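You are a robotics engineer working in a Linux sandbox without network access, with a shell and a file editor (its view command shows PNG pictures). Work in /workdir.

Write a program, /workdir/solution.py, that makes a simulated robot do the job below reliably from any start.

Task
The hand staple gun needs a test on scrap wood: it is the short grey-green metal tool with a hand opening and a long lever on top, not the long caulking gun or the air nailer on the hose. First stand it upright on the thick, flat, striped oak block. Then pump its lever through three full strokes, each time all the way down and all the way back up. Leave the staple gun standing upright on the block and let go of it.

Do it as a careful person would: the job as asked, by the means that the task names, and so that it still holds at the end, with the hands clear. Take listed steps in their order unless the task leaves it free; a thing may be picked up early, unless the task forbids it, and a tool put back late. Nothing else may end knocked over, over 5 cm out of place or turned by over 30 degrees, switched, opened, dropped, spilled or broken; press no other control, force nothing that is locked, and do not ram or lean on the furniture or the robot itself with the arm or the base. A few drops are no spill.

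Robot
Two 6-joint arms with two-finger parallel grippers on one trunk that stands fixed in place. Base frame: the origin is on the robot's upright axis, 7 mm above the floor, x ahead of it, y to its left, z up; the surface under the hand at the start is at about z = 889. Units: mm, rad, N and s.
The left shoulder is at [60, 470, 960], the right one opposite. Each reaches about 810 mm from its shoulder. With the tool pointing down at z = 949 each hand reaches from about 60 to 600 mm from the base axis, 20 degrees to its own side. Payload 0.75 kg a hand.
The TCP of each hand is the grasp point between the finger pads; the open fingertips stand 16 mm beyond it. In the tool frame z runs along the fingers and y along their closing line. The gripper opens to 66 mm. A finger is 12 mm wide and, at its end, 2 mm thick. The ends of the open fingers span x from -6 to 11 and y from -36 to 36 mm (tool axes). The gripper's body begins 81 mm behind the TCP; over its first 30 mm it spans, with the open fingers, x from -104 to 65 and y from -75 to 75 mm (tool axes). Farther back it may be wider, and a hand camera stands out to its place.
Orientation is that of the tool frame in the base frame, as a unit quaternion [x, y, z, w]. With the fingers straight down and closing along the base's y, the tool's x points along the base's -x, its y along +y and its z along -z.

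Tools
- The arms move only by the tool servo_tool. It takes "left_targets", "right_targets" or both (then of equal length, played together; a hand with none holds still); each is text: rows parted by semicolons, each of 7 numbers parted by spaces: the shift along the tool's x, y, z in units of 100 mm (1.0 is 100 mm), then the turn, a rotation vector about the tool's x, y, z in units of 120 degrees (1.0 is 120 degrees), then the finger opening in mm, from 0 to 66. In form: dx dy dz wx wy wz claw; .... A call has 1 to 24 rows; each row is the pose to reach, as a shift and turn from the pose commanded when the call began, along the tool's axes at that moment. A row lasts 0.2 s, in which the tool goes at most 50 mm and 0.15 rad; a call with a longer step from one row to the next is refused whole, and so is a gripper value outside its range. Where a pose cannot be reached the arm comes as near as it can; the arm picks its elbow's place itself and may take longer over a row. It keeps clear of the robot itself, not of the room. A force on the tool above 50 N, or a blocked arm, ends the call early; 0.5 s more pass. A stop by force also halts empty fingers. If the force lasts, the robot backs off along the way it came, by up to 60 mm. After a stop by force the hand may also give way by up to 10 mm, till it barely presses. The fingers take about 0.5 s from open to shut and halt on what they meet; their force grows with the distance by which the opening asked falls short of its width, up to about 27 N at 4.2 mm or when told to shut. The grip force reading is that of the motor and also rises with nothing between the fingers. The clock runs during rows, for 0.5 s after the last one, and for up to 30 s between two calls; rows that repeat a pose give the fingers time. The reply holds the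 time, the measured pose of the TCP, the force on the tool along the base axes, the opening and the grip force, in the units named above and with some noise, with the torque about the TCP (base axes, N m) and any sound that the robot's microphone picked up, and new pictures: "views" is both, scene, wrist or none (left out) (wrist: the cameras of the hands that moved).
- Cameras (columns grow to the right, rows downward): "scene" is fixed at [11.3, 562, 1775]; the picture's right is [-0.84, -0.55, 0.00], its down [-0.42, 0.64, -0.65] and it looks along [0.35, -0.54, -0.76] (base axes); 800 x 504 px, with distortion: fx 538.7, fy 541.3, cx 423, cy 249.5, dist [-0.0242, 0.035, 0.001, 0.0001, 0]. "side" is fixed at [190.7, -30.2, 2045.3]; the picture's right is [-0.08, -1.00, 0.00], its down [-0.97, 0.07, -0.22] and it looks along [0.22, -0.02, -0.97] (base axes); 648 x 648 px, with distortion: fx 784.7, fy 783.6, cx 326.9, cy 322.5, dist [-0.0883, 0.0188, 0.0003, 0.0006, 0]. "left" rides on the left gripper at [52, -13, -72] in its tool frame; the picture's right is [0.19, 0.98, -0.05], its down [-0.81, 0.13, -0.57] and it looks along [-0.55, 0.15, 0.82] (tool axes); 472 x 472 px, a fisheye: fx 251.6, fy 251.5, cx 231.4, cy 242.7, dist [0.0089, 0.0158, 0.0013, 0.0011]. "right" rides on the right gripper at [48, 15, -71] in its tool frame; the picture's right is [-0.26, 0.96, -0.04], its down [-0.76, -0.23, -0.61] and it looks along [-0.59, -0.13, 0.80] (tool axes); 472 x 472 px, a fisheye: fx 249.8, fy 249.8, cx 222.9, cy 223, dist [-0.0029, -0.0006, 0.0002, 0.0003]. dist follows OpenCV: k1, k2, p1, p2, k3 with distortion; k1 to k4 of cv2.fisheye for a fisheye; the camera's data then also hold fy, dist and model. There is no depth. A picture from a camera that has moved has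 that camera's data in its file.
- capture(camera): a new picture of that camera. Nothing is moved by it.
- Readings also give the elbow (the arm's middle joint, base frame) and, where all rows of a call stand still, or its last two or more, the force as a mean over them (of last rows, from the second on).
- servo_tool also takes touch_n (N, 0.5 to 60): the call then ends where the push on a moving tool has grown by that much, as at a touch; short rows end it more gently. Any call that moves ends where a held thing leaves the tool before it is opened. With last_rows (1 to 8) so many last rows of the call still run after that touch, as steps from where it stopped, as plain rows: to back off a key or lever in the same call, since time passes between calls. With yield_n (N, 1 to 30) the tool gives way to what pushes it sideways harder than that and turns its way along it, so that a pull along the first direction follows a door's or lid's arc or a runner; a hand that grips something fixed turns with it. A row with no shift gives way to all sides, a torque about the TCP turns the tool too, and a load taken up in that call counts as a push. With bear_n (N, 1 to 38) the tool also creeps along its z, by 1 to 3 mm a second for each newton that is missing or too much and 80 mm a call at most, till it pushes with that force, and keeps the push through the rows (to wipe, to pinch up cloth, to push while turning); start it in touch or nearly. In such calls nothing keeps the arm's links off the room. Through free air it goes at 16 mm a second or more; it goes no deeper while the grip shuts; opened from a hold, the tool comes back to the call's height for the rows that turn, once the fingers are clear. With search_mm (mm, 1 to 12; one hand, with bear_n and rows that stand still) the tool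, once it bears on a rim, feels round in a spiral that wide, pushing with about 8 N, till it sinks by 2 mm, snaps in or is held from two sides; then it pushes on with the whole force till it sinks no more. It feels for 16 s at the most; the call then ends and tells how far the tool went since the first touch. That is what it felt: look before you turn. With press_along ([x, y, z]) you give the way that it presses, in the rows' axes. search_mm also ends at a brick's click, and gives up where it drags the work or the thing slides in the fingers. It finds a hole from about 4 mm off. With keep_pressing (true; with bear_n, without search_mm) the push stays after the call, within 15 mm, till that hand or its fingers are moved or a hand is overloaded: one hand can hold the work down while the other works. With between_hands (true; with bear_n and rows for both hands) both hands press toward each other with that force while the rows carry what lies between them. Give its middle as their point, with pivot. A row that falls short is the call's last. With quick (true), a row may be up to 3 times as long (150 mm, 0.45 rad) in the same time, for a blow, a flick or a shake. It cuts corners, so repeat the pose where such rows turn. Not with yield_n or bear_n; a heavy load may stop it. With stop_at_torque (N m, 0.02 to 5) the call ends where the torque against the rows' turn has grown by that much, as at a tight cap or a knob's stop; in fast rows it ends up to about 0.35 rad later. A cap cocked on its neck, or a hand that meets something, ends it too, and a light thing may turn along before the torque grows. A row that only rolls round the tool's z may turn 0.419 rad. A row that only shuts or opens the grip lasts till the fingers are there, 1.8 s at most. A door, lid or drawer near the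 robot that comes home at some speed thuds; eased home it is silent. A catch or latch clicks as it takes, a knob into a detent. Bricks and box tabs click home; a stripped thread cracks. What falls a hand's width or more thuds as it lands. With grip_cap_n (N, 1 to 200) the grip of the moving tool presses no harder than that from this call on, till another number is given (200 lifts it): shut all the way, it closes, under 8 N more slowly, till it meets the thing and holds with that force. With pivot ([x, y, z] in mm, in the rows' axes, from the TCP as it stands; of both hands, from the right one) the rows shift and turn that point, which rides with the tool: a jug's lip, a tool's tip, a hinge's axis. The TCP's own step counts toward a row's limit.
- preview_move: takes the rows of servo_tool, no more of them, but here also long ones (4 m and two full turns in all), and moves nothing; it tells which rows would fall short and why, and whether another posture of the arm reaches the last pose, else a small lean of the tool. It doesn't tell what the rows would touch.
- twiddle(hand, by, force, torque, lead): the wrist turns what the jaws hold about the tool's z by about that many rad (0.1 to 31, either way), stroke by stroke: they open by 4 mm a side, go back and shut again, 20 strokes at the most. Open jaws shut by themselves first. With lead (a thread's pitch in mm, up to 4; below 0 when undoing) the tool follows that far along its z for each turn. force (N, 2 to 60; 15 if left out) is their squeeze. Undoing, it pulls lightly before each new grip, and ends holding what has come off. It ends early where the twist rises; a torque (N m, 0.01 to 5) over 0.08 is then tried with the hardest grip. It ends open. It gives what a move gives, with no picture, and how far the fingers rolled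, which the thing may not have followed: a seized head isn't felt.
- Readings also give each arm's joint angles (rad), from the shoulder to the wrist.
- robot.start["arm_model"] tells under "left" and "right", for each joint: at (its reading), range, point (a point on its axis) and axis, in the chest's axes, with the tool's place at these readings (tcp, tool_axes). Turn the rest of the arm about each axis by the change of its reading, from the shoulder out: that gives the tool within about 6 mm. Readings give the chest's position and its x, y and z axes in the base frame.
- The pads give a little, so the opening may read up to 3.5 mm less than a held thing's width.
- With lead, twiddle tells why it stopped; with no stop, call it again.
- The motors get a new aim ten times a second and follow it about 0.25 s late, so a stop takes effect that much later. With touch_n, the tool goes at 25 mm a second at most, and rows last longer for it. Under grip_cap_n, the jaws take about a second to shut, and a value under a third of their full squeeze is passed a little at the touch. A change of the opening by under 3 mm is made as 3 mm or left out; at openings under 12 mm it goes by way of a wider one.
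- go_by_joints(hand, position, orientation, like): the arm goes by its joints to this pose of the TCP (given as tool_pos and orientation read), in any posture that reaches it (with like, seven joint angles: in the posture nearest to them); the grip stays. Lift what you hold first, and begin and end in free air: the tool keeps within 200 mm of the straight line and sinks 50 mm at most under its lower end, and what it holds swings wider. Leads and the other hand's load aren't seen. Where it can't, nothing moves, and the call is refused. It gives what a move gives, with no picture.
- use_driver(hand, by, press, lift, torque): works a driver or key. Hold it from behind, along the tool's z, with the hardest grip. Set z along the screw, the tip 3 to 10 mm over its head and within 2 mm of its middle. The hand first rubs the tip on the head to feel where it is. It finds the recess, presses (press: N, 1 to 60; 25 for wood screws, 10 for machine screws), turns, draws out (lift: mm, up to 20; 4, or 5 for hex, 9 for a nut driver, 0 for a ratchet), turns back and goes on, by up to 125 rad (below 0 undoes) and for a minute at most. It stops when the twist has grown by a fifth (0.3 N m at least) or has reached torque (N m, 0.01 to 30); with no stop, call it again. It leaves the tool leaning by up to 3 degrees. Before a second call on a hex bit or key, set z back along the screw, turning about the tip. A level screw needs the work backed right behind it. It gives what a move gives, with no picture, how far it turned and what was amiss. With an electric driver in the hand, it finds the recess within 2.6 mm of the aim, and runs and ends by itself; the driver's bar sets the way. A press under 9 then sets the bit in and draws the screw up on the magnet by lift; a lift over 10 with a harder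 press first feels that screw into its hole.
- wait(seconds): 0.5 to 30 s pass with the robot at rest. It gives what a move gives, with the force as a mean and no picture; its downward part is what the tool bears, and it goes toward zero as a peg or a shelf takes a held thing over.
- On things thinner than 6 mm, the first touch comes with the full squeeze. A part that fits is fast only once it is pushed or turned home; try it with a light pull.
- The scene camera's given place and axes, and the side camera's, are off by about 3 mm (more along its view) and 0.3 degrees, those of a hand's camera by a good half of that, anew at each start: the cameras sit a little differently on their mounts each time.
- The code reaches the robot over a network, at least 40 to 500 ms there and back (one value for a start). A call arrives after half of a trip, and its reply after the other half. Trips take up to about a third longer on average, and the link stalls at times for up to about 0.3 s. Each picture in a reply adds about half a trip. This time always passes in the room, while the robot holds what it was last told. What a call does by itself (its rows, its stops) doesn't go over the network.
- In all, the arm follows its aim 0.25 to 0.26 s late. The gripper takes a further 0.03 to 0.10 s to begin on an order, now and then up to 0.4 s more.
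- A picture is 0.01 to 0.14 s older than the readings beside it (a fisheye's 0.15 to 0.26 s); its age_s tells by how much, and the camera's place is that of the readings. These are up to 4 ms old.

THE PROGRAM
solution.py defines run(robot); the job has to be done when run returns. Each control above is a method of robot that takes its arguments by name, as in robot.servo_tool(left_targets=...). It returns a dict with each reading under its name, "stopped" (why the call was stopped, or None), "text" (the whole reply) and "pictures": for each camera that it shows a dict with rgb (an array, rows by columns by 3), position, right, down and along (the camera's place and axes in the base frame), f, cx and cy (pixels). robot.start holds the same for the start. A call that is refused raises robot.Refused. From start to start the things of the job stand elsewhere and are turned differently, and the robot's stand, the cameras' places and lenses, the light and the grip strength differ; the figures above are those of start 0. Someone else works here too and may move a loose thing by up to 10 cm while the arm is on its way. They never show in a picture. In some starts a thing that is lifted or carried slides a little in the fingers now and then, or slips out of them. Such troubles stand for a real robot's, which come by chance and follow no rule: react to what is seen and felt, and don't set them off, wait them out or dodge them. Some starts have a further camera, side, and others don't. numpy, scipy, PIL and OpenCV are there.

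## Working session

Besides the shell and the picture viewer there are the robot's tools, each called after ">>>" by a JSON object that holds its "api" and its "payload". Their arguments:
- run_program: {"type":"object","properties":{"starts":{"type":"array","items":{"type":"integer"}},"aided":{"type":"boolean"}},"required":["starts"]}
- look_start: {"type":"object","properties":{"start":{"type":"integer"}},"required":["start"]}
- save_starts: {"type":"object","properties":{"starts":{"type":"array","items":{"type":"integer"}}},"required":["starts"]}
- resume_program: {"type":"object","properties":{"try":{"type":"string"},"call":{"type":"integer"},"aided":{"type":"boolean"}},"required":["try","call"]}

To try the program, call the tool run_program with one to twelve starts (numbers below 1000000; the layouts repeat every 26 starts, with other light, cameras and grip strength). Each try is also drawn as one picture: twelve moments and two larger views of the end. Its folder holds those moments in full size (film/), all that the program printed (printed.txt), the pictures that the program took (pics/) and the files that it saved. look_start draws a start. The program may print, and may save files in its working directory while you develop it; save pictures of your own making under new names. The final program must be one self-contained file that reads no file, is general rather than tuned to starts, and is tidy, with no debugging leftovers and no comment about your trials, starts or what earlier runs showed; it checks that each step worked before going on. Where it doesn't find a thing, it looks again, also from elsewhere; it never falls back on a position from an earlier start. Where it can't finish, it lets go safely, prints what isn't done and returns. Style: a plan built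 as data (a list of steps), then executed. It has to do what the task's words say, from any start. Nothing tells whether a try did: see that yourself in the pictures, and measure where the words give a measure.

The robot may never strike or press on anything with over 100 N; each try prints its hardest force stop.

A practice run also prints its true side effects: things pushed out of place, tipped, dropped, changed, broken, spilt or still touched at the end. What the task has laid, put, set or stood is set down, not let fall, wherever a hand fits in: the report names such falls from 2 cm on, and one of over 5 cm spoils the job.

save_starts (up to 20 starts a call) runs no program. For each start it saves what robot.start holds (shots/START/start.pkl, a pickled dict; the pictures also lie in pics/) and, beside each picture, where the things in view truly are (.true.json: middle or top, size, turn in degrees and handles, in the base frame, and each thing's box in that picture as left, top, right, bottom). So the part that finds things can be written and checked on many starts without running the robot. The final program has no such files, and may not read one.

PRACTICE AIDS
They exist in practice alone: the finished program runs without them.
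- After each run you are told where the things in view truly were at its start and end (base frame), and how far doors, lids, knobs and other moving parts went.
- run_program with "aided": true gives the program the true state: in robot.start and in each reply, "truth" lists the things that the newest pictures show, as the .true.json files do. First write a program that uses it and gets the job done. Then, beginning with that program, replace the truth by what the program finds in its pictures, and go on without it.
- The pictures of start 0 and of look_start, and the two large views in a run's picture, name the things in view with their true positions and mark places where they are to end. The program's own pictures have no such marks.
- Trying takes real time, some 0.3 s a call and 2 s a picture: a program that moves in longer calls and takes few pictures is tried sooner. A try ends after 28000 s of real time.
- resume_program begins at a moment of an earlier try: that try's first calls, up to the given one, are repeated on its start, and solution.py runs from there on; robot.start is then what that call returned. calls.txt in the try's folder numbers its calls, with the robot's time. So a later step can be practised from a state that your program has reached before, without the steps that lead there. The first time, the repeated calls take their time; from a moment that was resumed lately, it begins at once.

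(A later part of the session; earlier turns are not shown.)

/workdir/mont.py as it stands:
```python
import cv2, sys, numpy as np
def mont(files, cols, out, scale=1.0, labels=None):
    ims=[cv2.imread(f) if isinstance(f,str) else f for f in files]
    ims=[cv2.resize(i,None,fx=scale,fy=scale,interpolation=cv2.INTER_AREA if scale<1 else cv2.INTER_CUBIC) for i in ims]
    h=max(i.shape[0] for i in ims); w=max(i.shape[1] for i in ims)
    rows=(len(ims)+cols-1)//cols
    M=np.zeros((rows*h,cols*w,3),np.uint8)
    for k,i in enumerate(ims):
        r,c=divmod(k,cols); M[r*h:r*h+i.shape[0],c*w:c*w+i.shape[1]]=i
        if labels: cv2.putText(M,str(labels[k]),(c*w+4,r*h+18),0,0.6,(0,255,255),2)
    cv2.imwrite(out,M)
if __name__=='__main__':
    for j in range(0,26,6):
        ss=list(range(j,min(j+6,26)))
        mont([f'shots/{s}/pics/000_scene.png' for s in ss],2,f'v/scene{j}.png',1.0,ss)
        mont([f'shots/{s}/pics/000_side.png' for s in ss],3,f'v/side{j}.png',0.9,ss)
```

View /workdir/v/scene0.png

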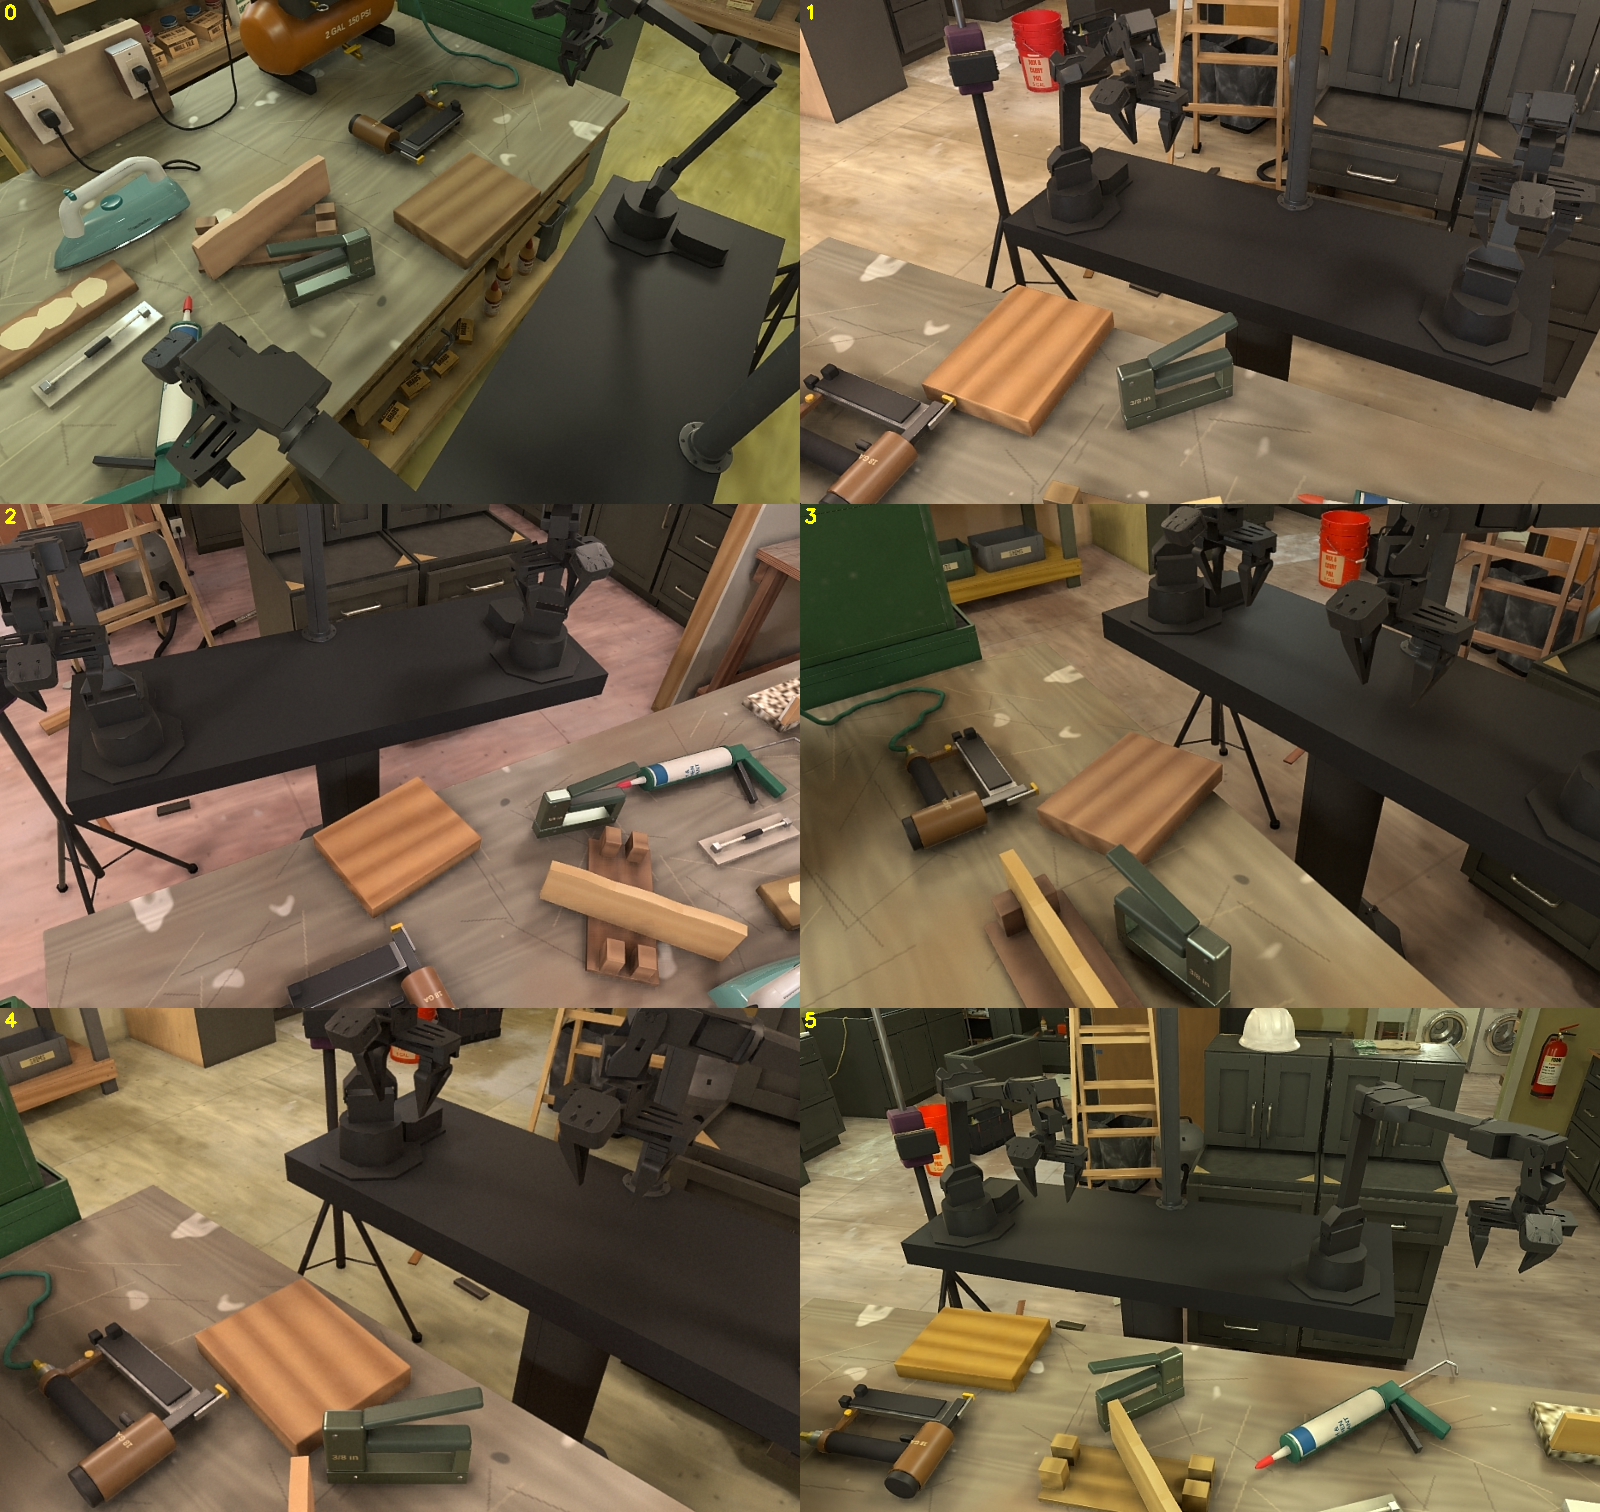

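View /workdir/v/scene6.png

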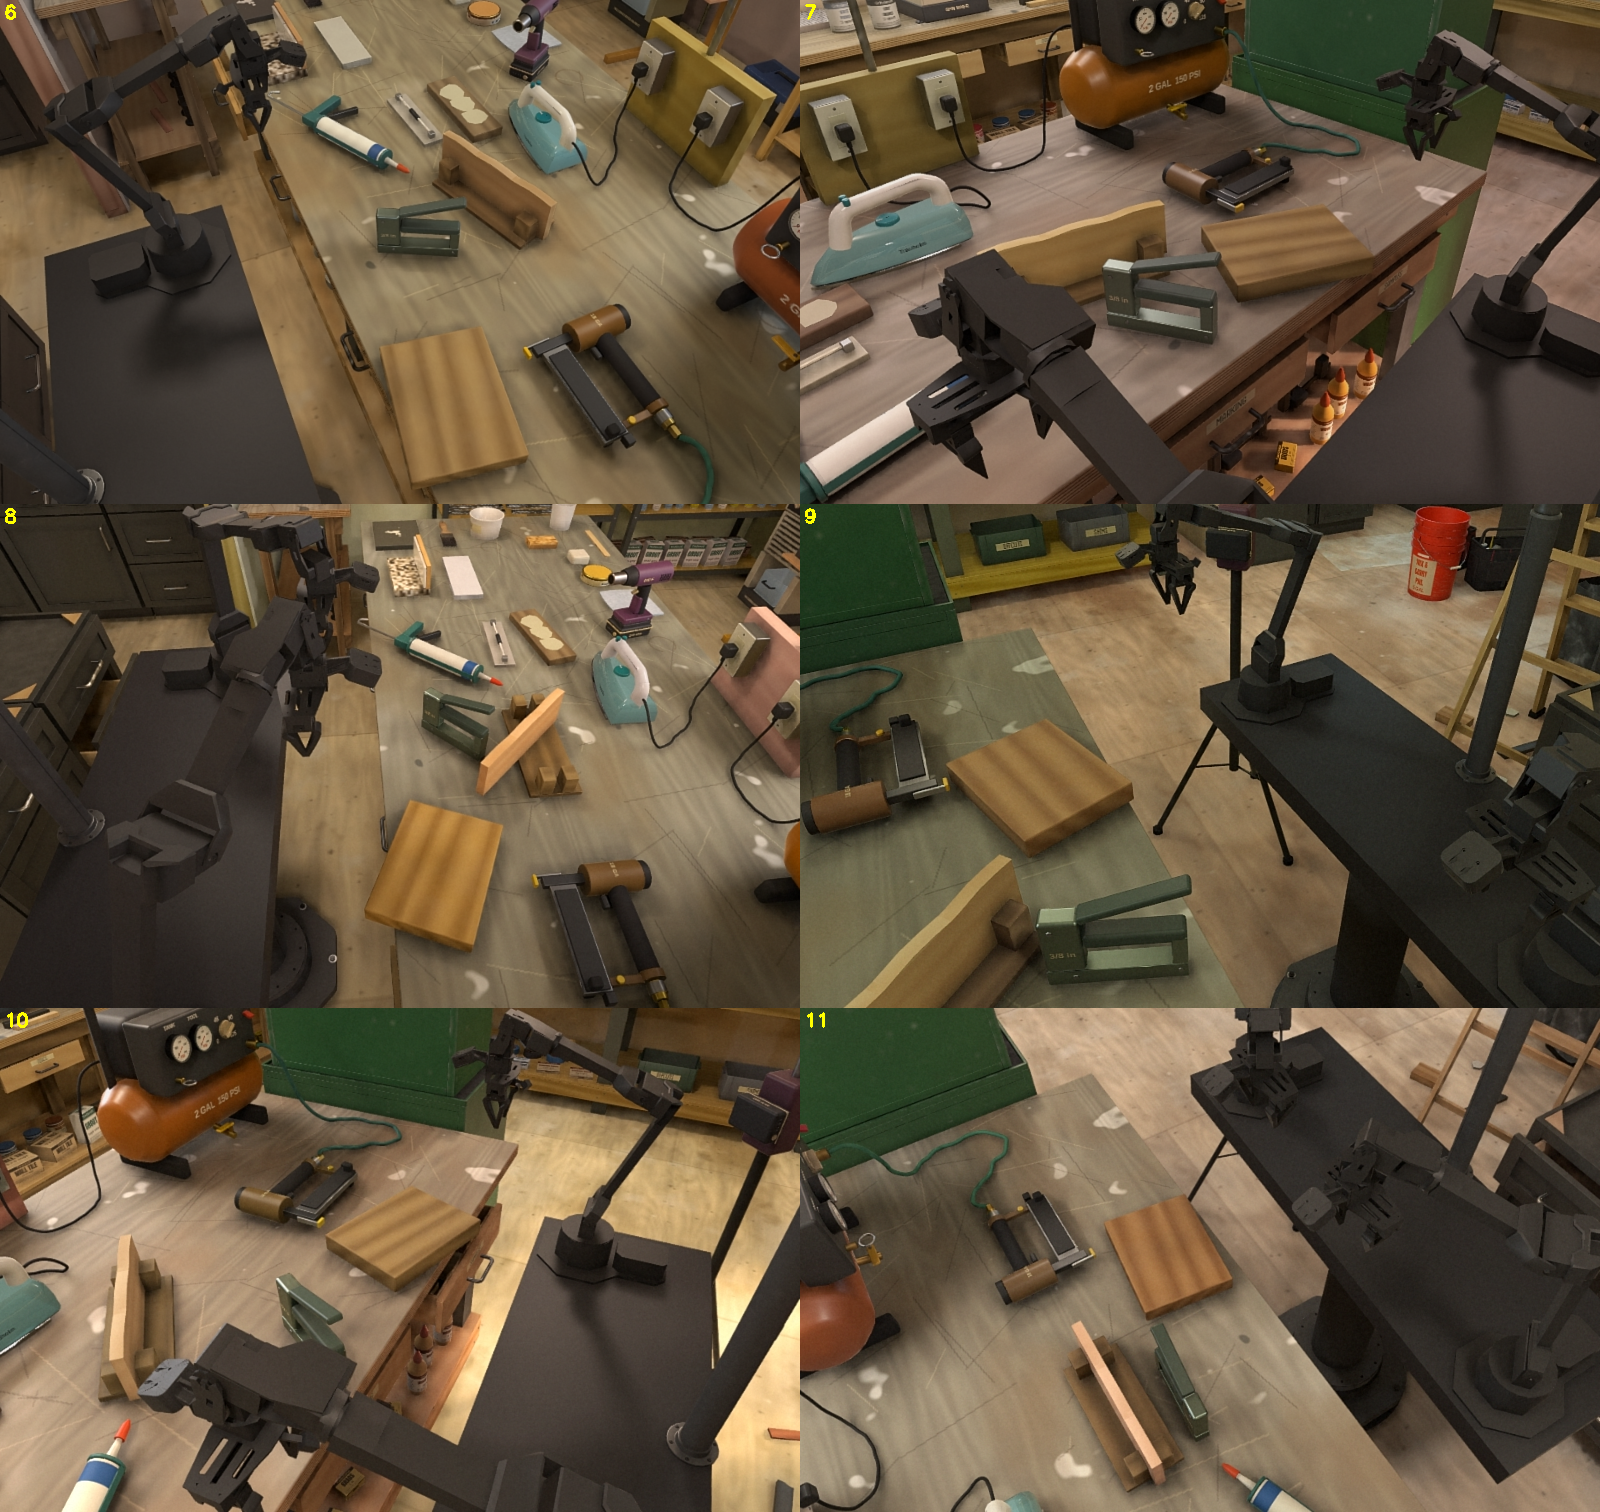

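View /workdir/v/scene12.png

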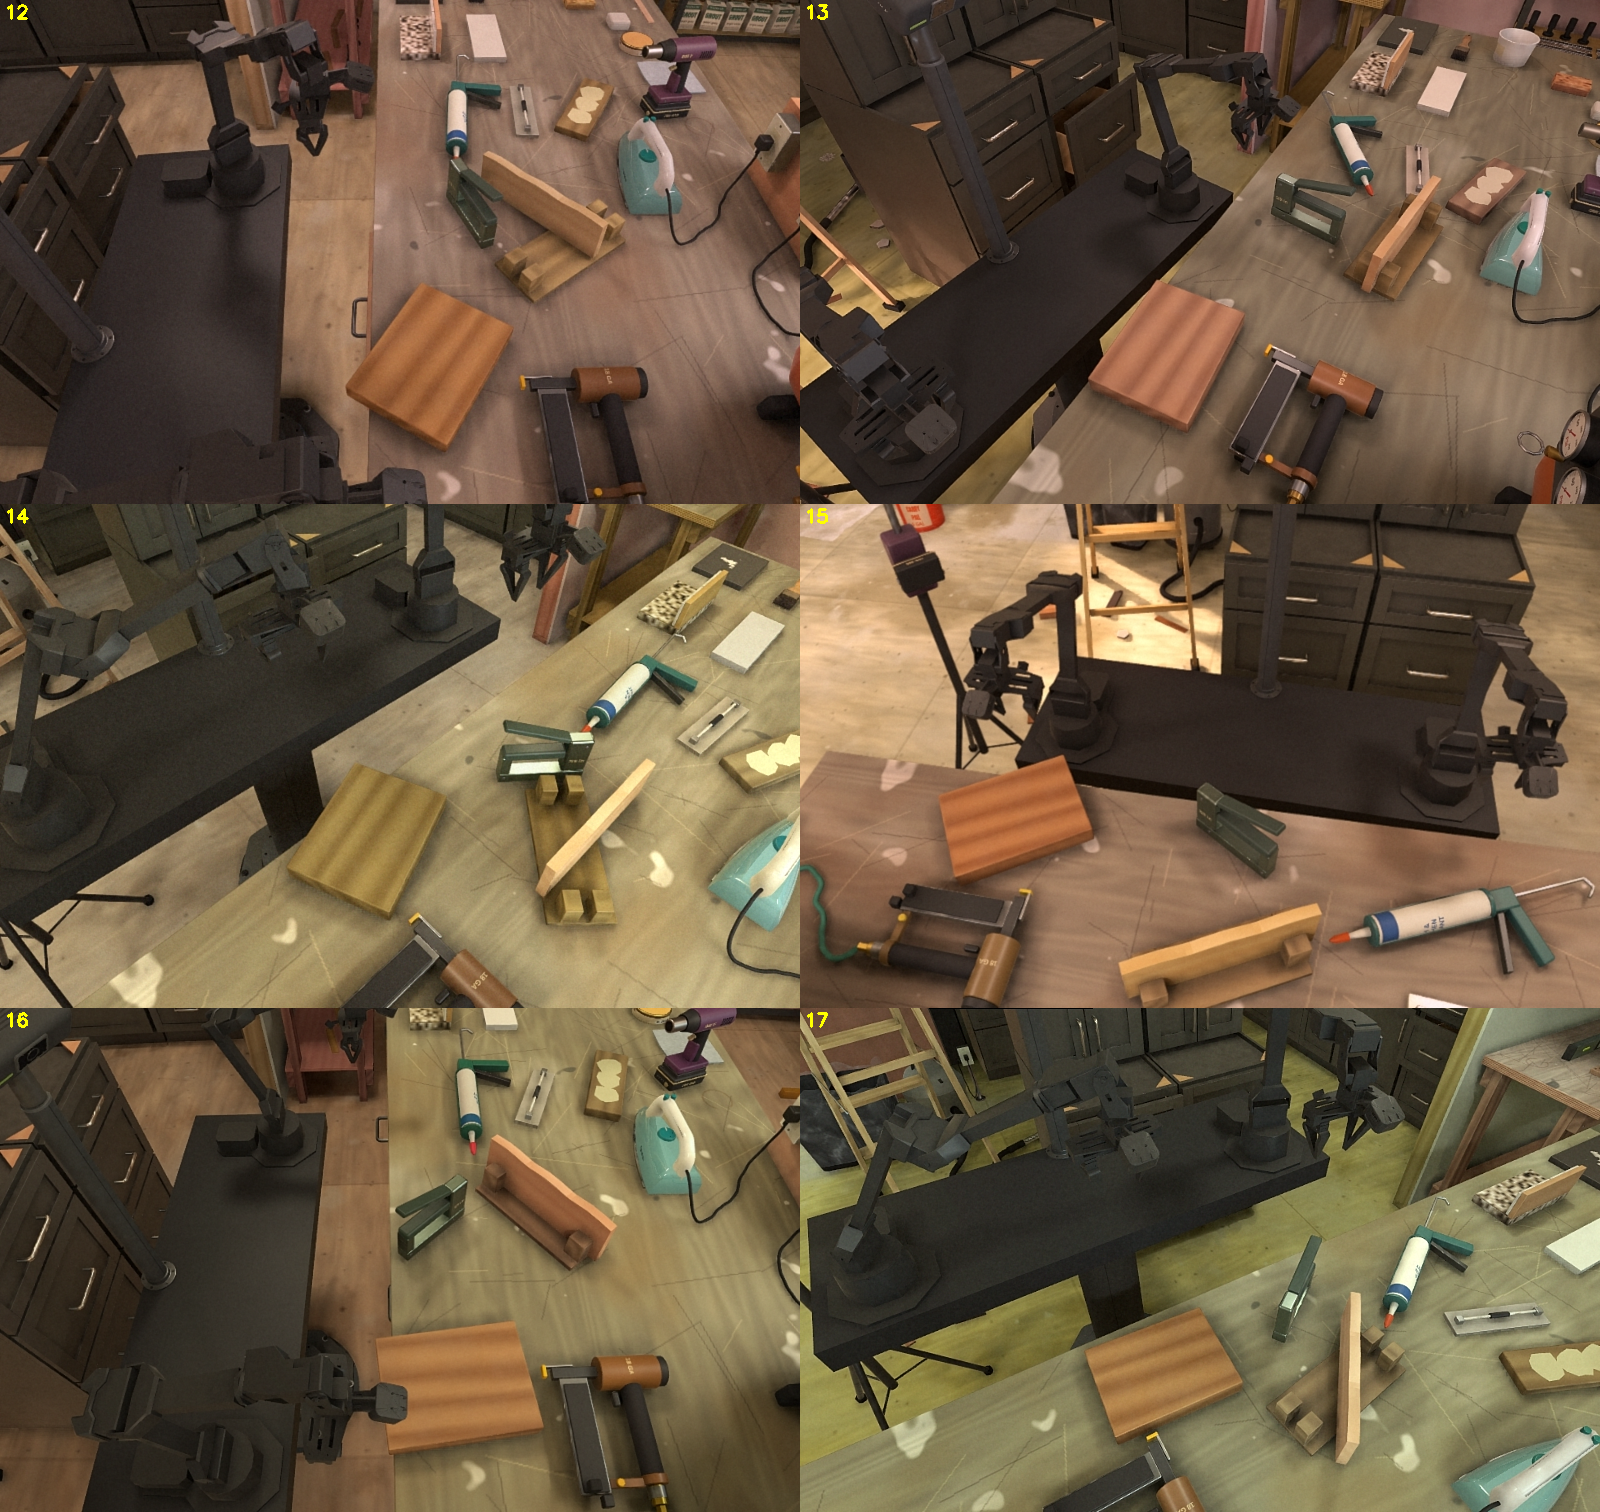

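View /workdir/v/scene18.png

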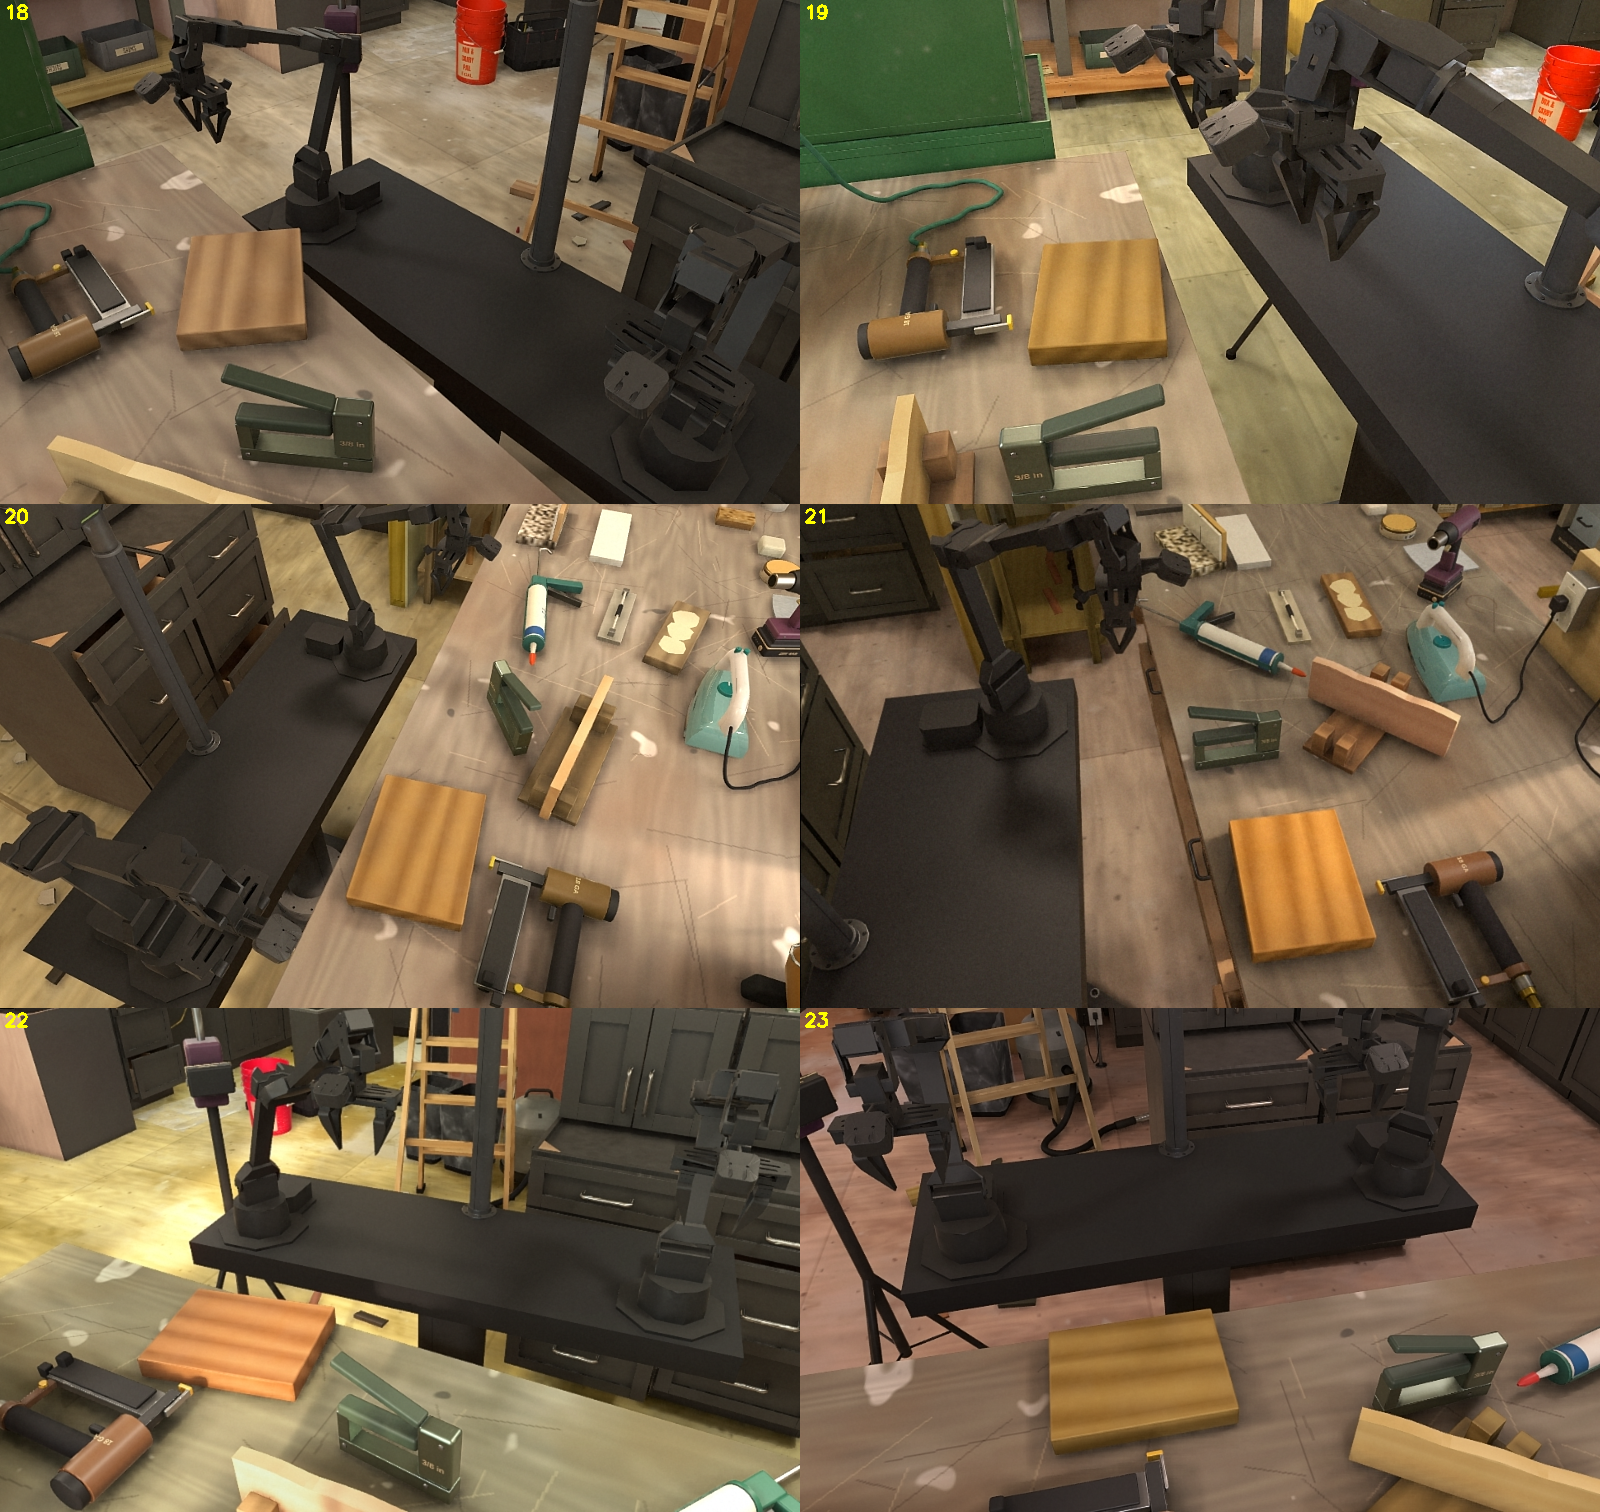

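```bash
cd /workdir && cat > common.py <<'E'
import pickle, json, glob, os, sys
import numpy as np
def starts(): return sorted(int(x) for x in os.listdir('/workdir/shots'))
def load(s):
    d=pickle.load(open(f'/workdir/shots/{s}/start.pkl','rb'))
    th={}
    for f in glob.glob(f'/workdir/shots/{s}/pics/*.true.json'):
        for t in json.load(open(f))['things']: th[t['name']]=t
    return d,th
E
python3 - <<'E'
from common import *
np.set_printoptions(suppress=True,linewidth=200)
for s in starts():
    d,th=load(s)
    c=np.array(d['chest position']); L=np.array(d['arm_model']['left']['point'][1])+c; R=np.array(d['arm_model']['right']['point'][1])+c
    out=f"{s} L {L.round()} R {R.round()} hands {np.round(d['left_tool_pos'])} {np.round(d['right_tool_pos'])}"
    if th:
        g=np.array(th['staple gun']['centre']); b=np.array(th['oak worktop offcut']['centre'])
        out+=f" z0 {th['staple gun']['foot_top_z'][0]-L[2]:.0f} gunL {np.linalg.norm((g-L)[:2]):.0f} gunR {np.linalg.norm((g-R)[:2]):.0f} blkL {np.linalg.norm((b-L)[:2]):.0f} blkR {np.linalg.norm((b-R)[:2]):.0f} hand-z0 {d['left_tool_pos'][2]-th['staple gun']['foot_top_z'][0]:.0f}"
    print(out)
import cv2
from mont import mont
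ims=[]
for s in [1,3,4,7,9,18,19,22,23,30,35,38]:
    d,th=load(s)
    t=[x for x in json.load(open(f'shots/{s}/pics/000_scene.true.json'))['things'] if x['name']=='staple gun'][0]
    b=t['box']; cx,cy=(b[0]+b[2])//2,(b[1]+b[3])//2-15
    im=cv2.copyMakeBorder(d['pictures']['scene']['rgb'][...,::-1],200,200,200,200,0)
    ims.append(im[cy+200-80:cy+200+80,cx+100:cx+300])
mont(ims,3,'v/guns.png',2.6)
E
```

```text
0 L [ 60. 470. 960.] R [  60. -470.  960.] hands [ 300.  470. 1158.] [ 300. -470. 1158.] z0 -71 gunL 594 gunR 747 blkL 775 blkR 422 hand-z0 269
1 L [ 60. 470. 960.] R [  60. -470.  960.] hands [ 301.  470. 1193.] [ 262. -127. 1195.] z0 -78 gunL 618 gunR 702 blkL 850 blkR 546 hand-z0 311
2 L [ 60. 470. 960.] R [  60. -470.  960.] hands [ 307.  285. 1159.] [ 300. -470. 1158.] z0 -165 gunL 485 gunR 897 blkL 636 blkR 588 hand-z0 364
3 L [ 60. 470. 960.] R [  60. -470.  960.] hands [ 339.  246. 1066.] [ 277.  -86. 1064.] z0 -193 gunL 641 gunR 891 blkL 693 blkR 578 hand-z0 299
4 L [ 60. 470. 960.] R [  60. -470.  960.] hands [ 271.  105. 1105.] [ 310. -173. 1136.] z0 -157 gunL 660 gunR 722 blkL 791 blkR 555 hand-z0 302
5 L [ 60. 470. 960.] R [  60. -470.  960.] hands [ 317.  730. 1074.] [ 276.  -89. 1084.] z0 -175 gunL 548 gunR 776 blkL 791 blkR 467 hand-z0 289
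6 L [ 60. 470. 960.] R [  60. -470.  960.] hands [ 300.  470. 1157.] [ 300. -470. 1158.] z0 -47 gunL 542 gunR 829 blkL 718 blkR 500 hand-z0 244
7 L [ 60. 470. 960.] R [  60. -470.  960.] hands [ 300.  470. 1157.] [ 300. -470. 1158.] z0 5 gunL 551 gunR 704 blkL 777 blkR 462 hand-z0 192
8 L [ 60. 470. 960.] R [  60. -470.  960.] hands [ 303.  184. 1127.] [ 283.  -67. 1124.] z0 -136 gunL 592 gunR 827 blkL 766 blkR 524 hand-z0 303
9 L [ 60. 470. 960.] R [  60. -470.  960.] hands [ 300.  470. 1157.] [ 300. -470. 1157.] z0 15 gunL 687 gunR 937 blkL 928 blkR 678 hand-z0 182
10 L [ 60. 470. 960.] R [  60. -470.  960.] hands [ 300.  470. 1158.] [ 300. -470. 1158.] z0 -40 gunL 539 gunR 713 blkL 820 blkR 437 hand-z0 238
11 L [ 60. 470. 960.] R [  60. -470.  960.] hands [ 294.  197. 1164.] [ 276.  -91. 1163.] z0 -94 gunL 618 gunR 879 blkL 711 blkR 586 hand-z0 298
12 L [ 60. 470. 960.] R [  60. -470.  960.] hands [ 298.  192. 1183.] [ 300. -470. 1158.] z0 -93 gunL 601 gunR 903 blkL 730 blkR 546 hand-z0 316
13 L [ 60. 470. 960.] R [  60. -470.  960.] hands [ 300.  470. 1158.] [ 300. -470. 1158.] z0 34 gunL 432 gunR 1000 blkL 661 blkR 562 hand-z0 164
14 L [ 60. 470. 960.] R [  60. -470.  960.] hands [ 379.  397. 1102.] [ 288.  -41. 1100.] z0 -161 gunL 519 gunR 915 blkL 643 blkR 577 hand-z0 303
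15 L [ 60. 470. 960.] R [  60. -470.  960.] hands [ 300.  470. 1157.] [ 301. -471. 1157.]
16 L [ 60. 470. 960.] R [  60. -470.  960.] hands [ 300.  470. 1158.] [ 300. -470. 1158.] z0 37 gunL 628 gunR 637 blkL 942 blkR 464 hand-z0 161
17 L [ 60. 470. 960.] R [  60. -470.  960.] hands [ 396.  359. 1077.] [ 290.  -17. 1075.] z0 -179 gunL 503 gunR 834 blkL 693 blkR 599 hand-z0 296
18 L [ 60. 470. 960.] R [  60. -470.  960.] hands [ 300.  470. 1158.] [ 300. -470. 1157.] z0 0 gunL 587 gunR 764 blkL 774 blkR 419 hand-z0 198
19 L [ 60. 470. 960.] R [  60. -470.  960.] hands [ 282.   71. 1108.] [ 307. -178. 1107.] z0 -153 gunL 621 gunR 724 blkL 808 blkR 451 hand-z0 301
20 L [ 60. 470. 960.] R [  60. -470.  960.] hands [ 300.  470. 1158.] [ 300. -469. 1158.] z0 33 gunL 543 gunR 843 blkL 752 blkR 514 hand-z0 165
21 L [ 60. 470. 960.] R [  60. -470.  960.] hands [ 303.  288. 1180.] [ 300. -470. 1158.] z0 -81 gunL 484 gunR 843 blkL 700 blkR 643 hand-z0 301
22 L [ 60. 470. 960.] R [  60. -470.  960.] hands [ 300.  470. 1157.] [ 270. -108. 1183.] z0 -93 gunL 692 gunR 832 blkL 834 blkR 498 hand-z0 290
23 L [ 60. 470. 960.] R [  60. -470.  960.] hands [ 296.  196. 1180.] [ 300. -470. 1157.] z0 -95 gunL 631 gunR 913 blkL 804 blkR 526 hand-z0 314
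24 L [ 60. 470. 960.] R [  60. -470.  960.] hands [ 300.  470. 1157.] [ 301. -470. 1158.] z0 -46 gunL 435 gunR 759 blkL 705 blkR 448 hand-z0 243
25 L [ 60. 470. 960.] R [  60. -470.  960.] hands [ 259.  130. 1177.] [ 300. -470. 1158.] z0 -96 gunL 532 gunR 775 blkL 758 blkR 518 hand-z0 313
26 L [ 60. 470. 960.] R [  60. -470.  960.] hands [ 300.  470. 1157.] [ 300. -470. 1158.] z0 -71 gunL 594 gunR 747 blkL 775 blkR 422 hand-z0 268
27 L [ 60. 470. 960.] R [  60. -470.  960.] hands [ 300.  470. 1192.] [ 261. -128. 1195.] z0 -78 gunL 618 gunR 702 blkL 850 blkR 545 hand-z0 310
28 L [ 60. 470. 960.] R [  60. -470.  960.] hands [ 358.  423. 1127.] [ 300. -470. 1158.] z0 -165 gunL 485 gunR 897 blkL 636 blkR 588 hand-z0 332
29 L [ 60. 470. 960.] R [  60. -470.  960.] hands [ 292.  201. 1121.] [ 275.  -92. 1064.] z0 -193 gunL 641 gunR 890 blkL 693 blkR 578 hand-z0 354
30 L [ 60. 470. 960.] R [  60. -470.  960.] hands [ 270.  107. 1105.] [ 265. -119. 1105.] z0 -157 gunL 660 gunR 723 blkL 791 blkR 555 hand-z0 302
31 L [ 60. 470. 960.] R [  60. -470.  960.] hands [ 313.  167. 1127.] [ 280.  -75. 1083.] z0 -175 gunL 548 gunR 775 blkL 791 blkR 467 hand-z0 342
32 L [ 60. 470. 960.] R [  60. -470.  960.] hands [ 284.  213. 1219.] [ 300. -469. 1158.] z0 -47 gunL 542 gunR 829 blkL 717 blkR 500 hand-z0 306
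33 L [ 60. 470. 960.] R [  60. -470.  960.] hands [ 300.  470. 1157.] [ 300. -470. 1158.] z0 5 gunL 551 gunR 704 blkL 777 blkR 461 hand-z0 192
34 L [ 60. 470. 960.] R [  60. -470.  960.] hands [ 296.  196. 1127.] [ 266. -116. 1126.] z0 -136 gunL 592 gunR 827 blkL 766 blkR 524 hand-z0 303
35 L [ 60. 470. 960.] R [  60. -470.  960.] hands [ 300.  470. 1157.] [ 300. -470. 1157.] z0 15 gunL 687 gunR 937 blkL 928 blkR 678 hand-z0 182
36 L [ 60. 470. 960.] R [  60. -470.  960.] hands [ 300.  470. 1158.] [ 300. -470. 1158.] z0 -40 gunL 540 gunR 713 blkL 820 blkR 437 hand-z0 238
37 L [ 60. 470. 960.] R [  60. -470.  960.] hands [ 287.  208. 1165.] [ 300. -470. 1157.] z0 -94 gunL 618 gunR 879 blkL 711 blkR 586 hand-z0 299
38 L [ 60. 470. 960.] R [  60. -470.  960.] hands [ 302.  185. 1183.] [ 300. -470. 1158.] z0 -93 gunL 601 gunR 903 blkL 730 blkR 546 hand-z0 316
41 L [ 60. 470. 960.] R [  60. -470.  960.] hands [ 300.  470. 1157.] [ 300. -470. 1157.]
```

View /workdir/v/guns.png

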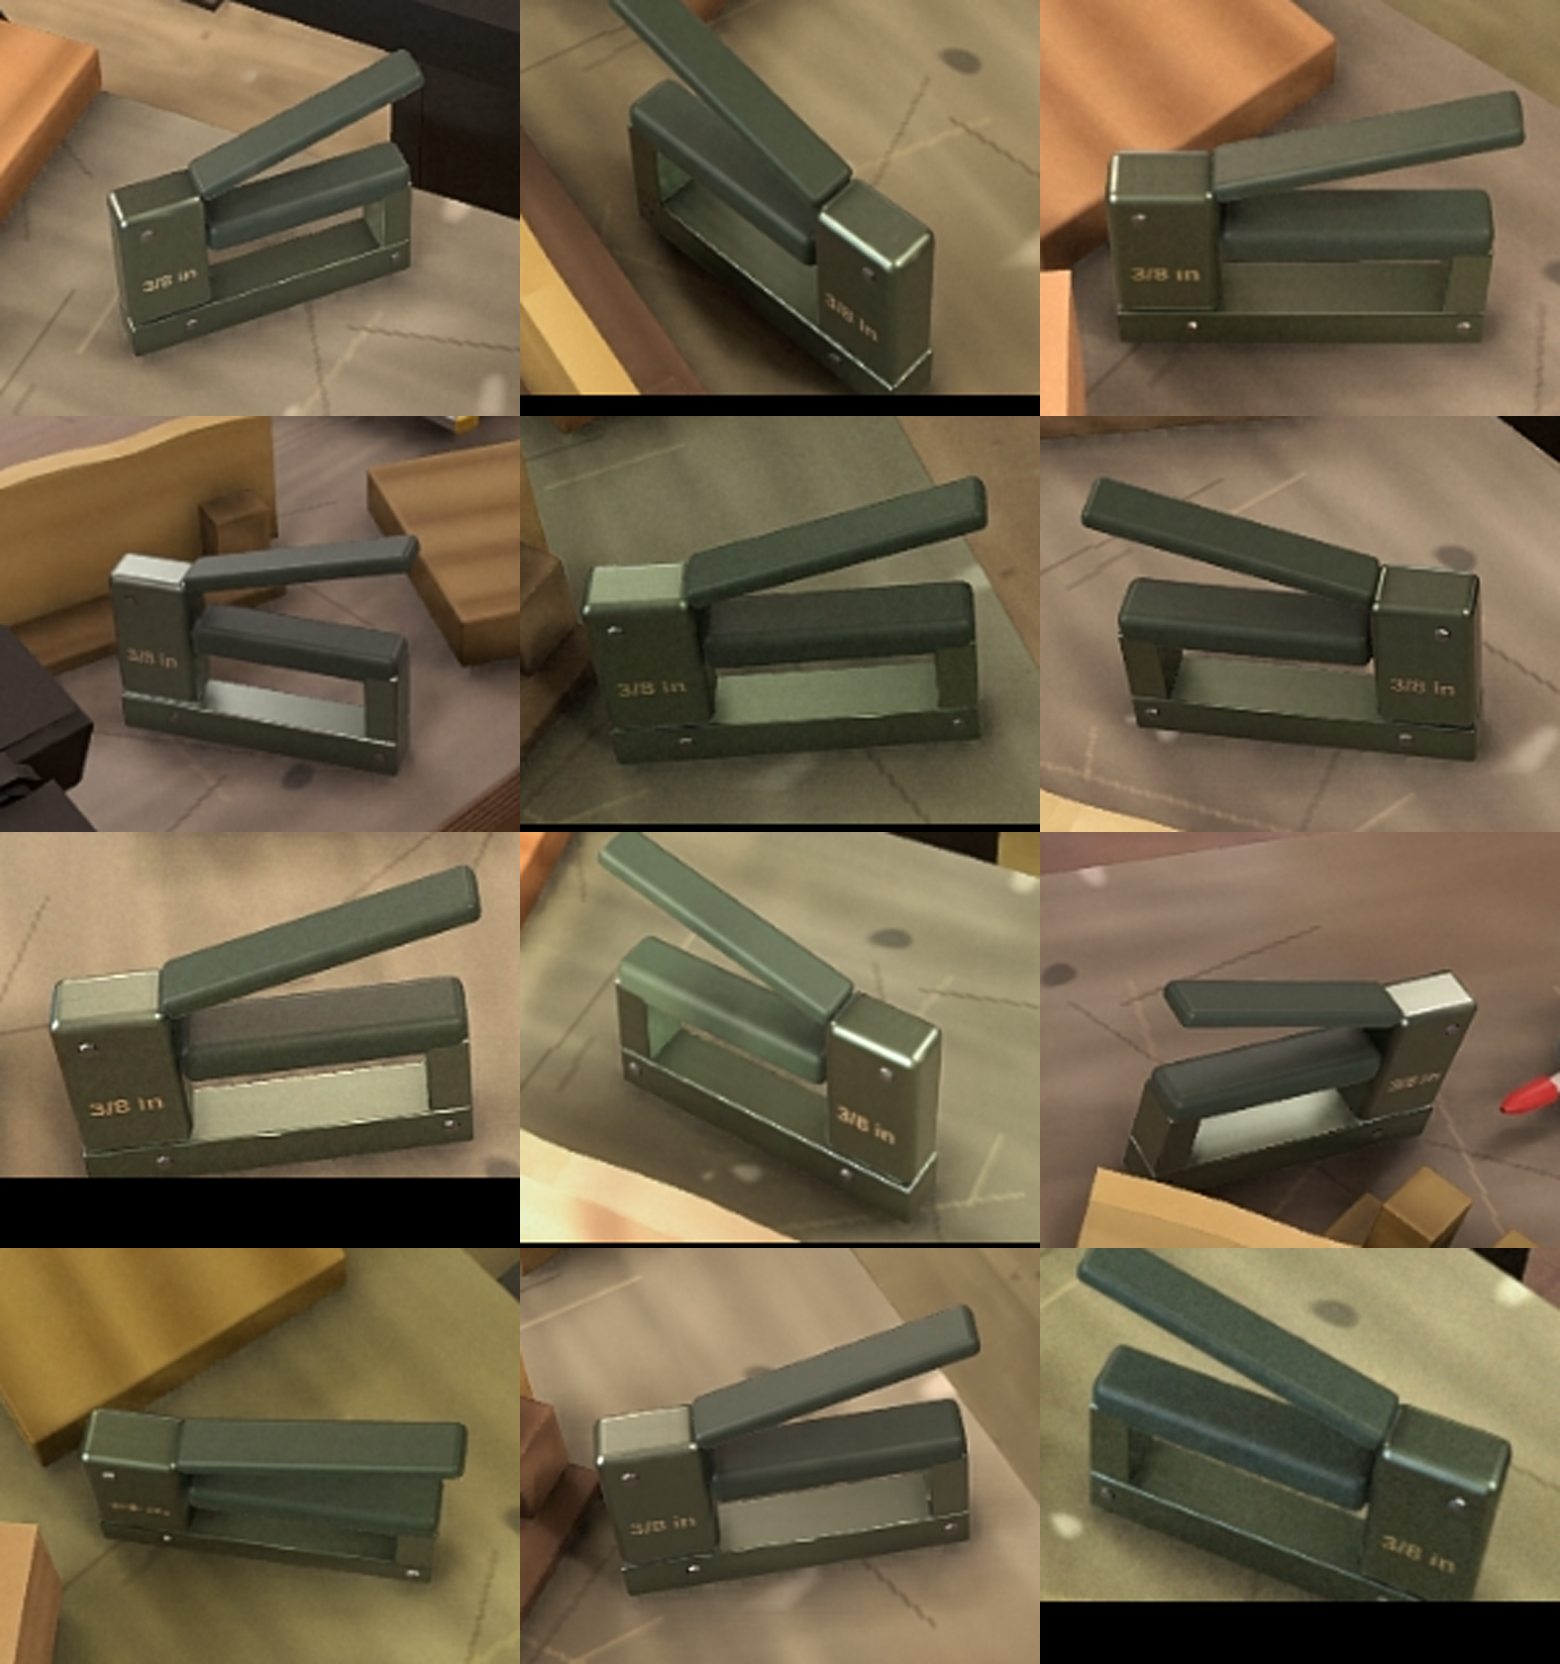

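```bash
cd /workdir && cat >> common.py <<'E'
def project(c,P):
    P=np.asarray(P,float); d=P-np.asarray(c['position'])
    x=d@np.asarray(c['right']); y=d@np.asarray(c['down']); z=d@np.asarray(c['along'])
    k=c['dist']
    if c['model']=='fisheye':
        r=np.hypot(x,y)+1e-9; t=np.arctan2(r,z); t2=t*t
        g=t*(1+t2*(k[0]+t2*(k[1]+t2*(k[2]+t2*k[3]))))/r
        u,v=x*g,y*g
    else:
        x=x/z;y=y/z;r2=x*x+y*y; g=1+r2*(k[0]+r2*(k[1]+r2*k[4]))
        u=x*g+2*k[2]*x*y+k[3]*(r2+2*x*x); v=y*g+k[2]*(r2+2*y*y)+2*k[3]*x*y
    return np.stack([c['f']*u+c['cx'],c['fy']*v+c['cy']],-1)
E
python3 - <<'E'
from common import *
import cv2
from mont import mont
ims=[]
for s in range(26):
    d,th=load(s)
    z=th['staple gun']['foot_top_z'][0] if th else 950
    X,Y=np.meshgrid(np.arange(1000,200,-2.8),np.arange(600,-520,-2.8),indexing='ij')
    c=d['pictures']['side']
    uv=project(c,np.stack([X,Y,X*0+z+30],-1)).astype(np.float32)
    im=cv2.remap(c['rgb'][...,::-1],uv[...,0],uv[...,1],cv2.INTER_LINEAR)
    for y in (470,-470):
        for r in (550,720):
            cv2.circle(im,(int((600-y)/2.8),int((1000-60)/2.8)),int(r/2.8),(255,255,0),1)
    ims.append(im)
mont(ims[:16],4,'v/top0.png',1,list(range(16)))
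mont(ims[16:],4,'v/top1.png',1,list(range(16,26)))
E
```

```text
(no output)
```

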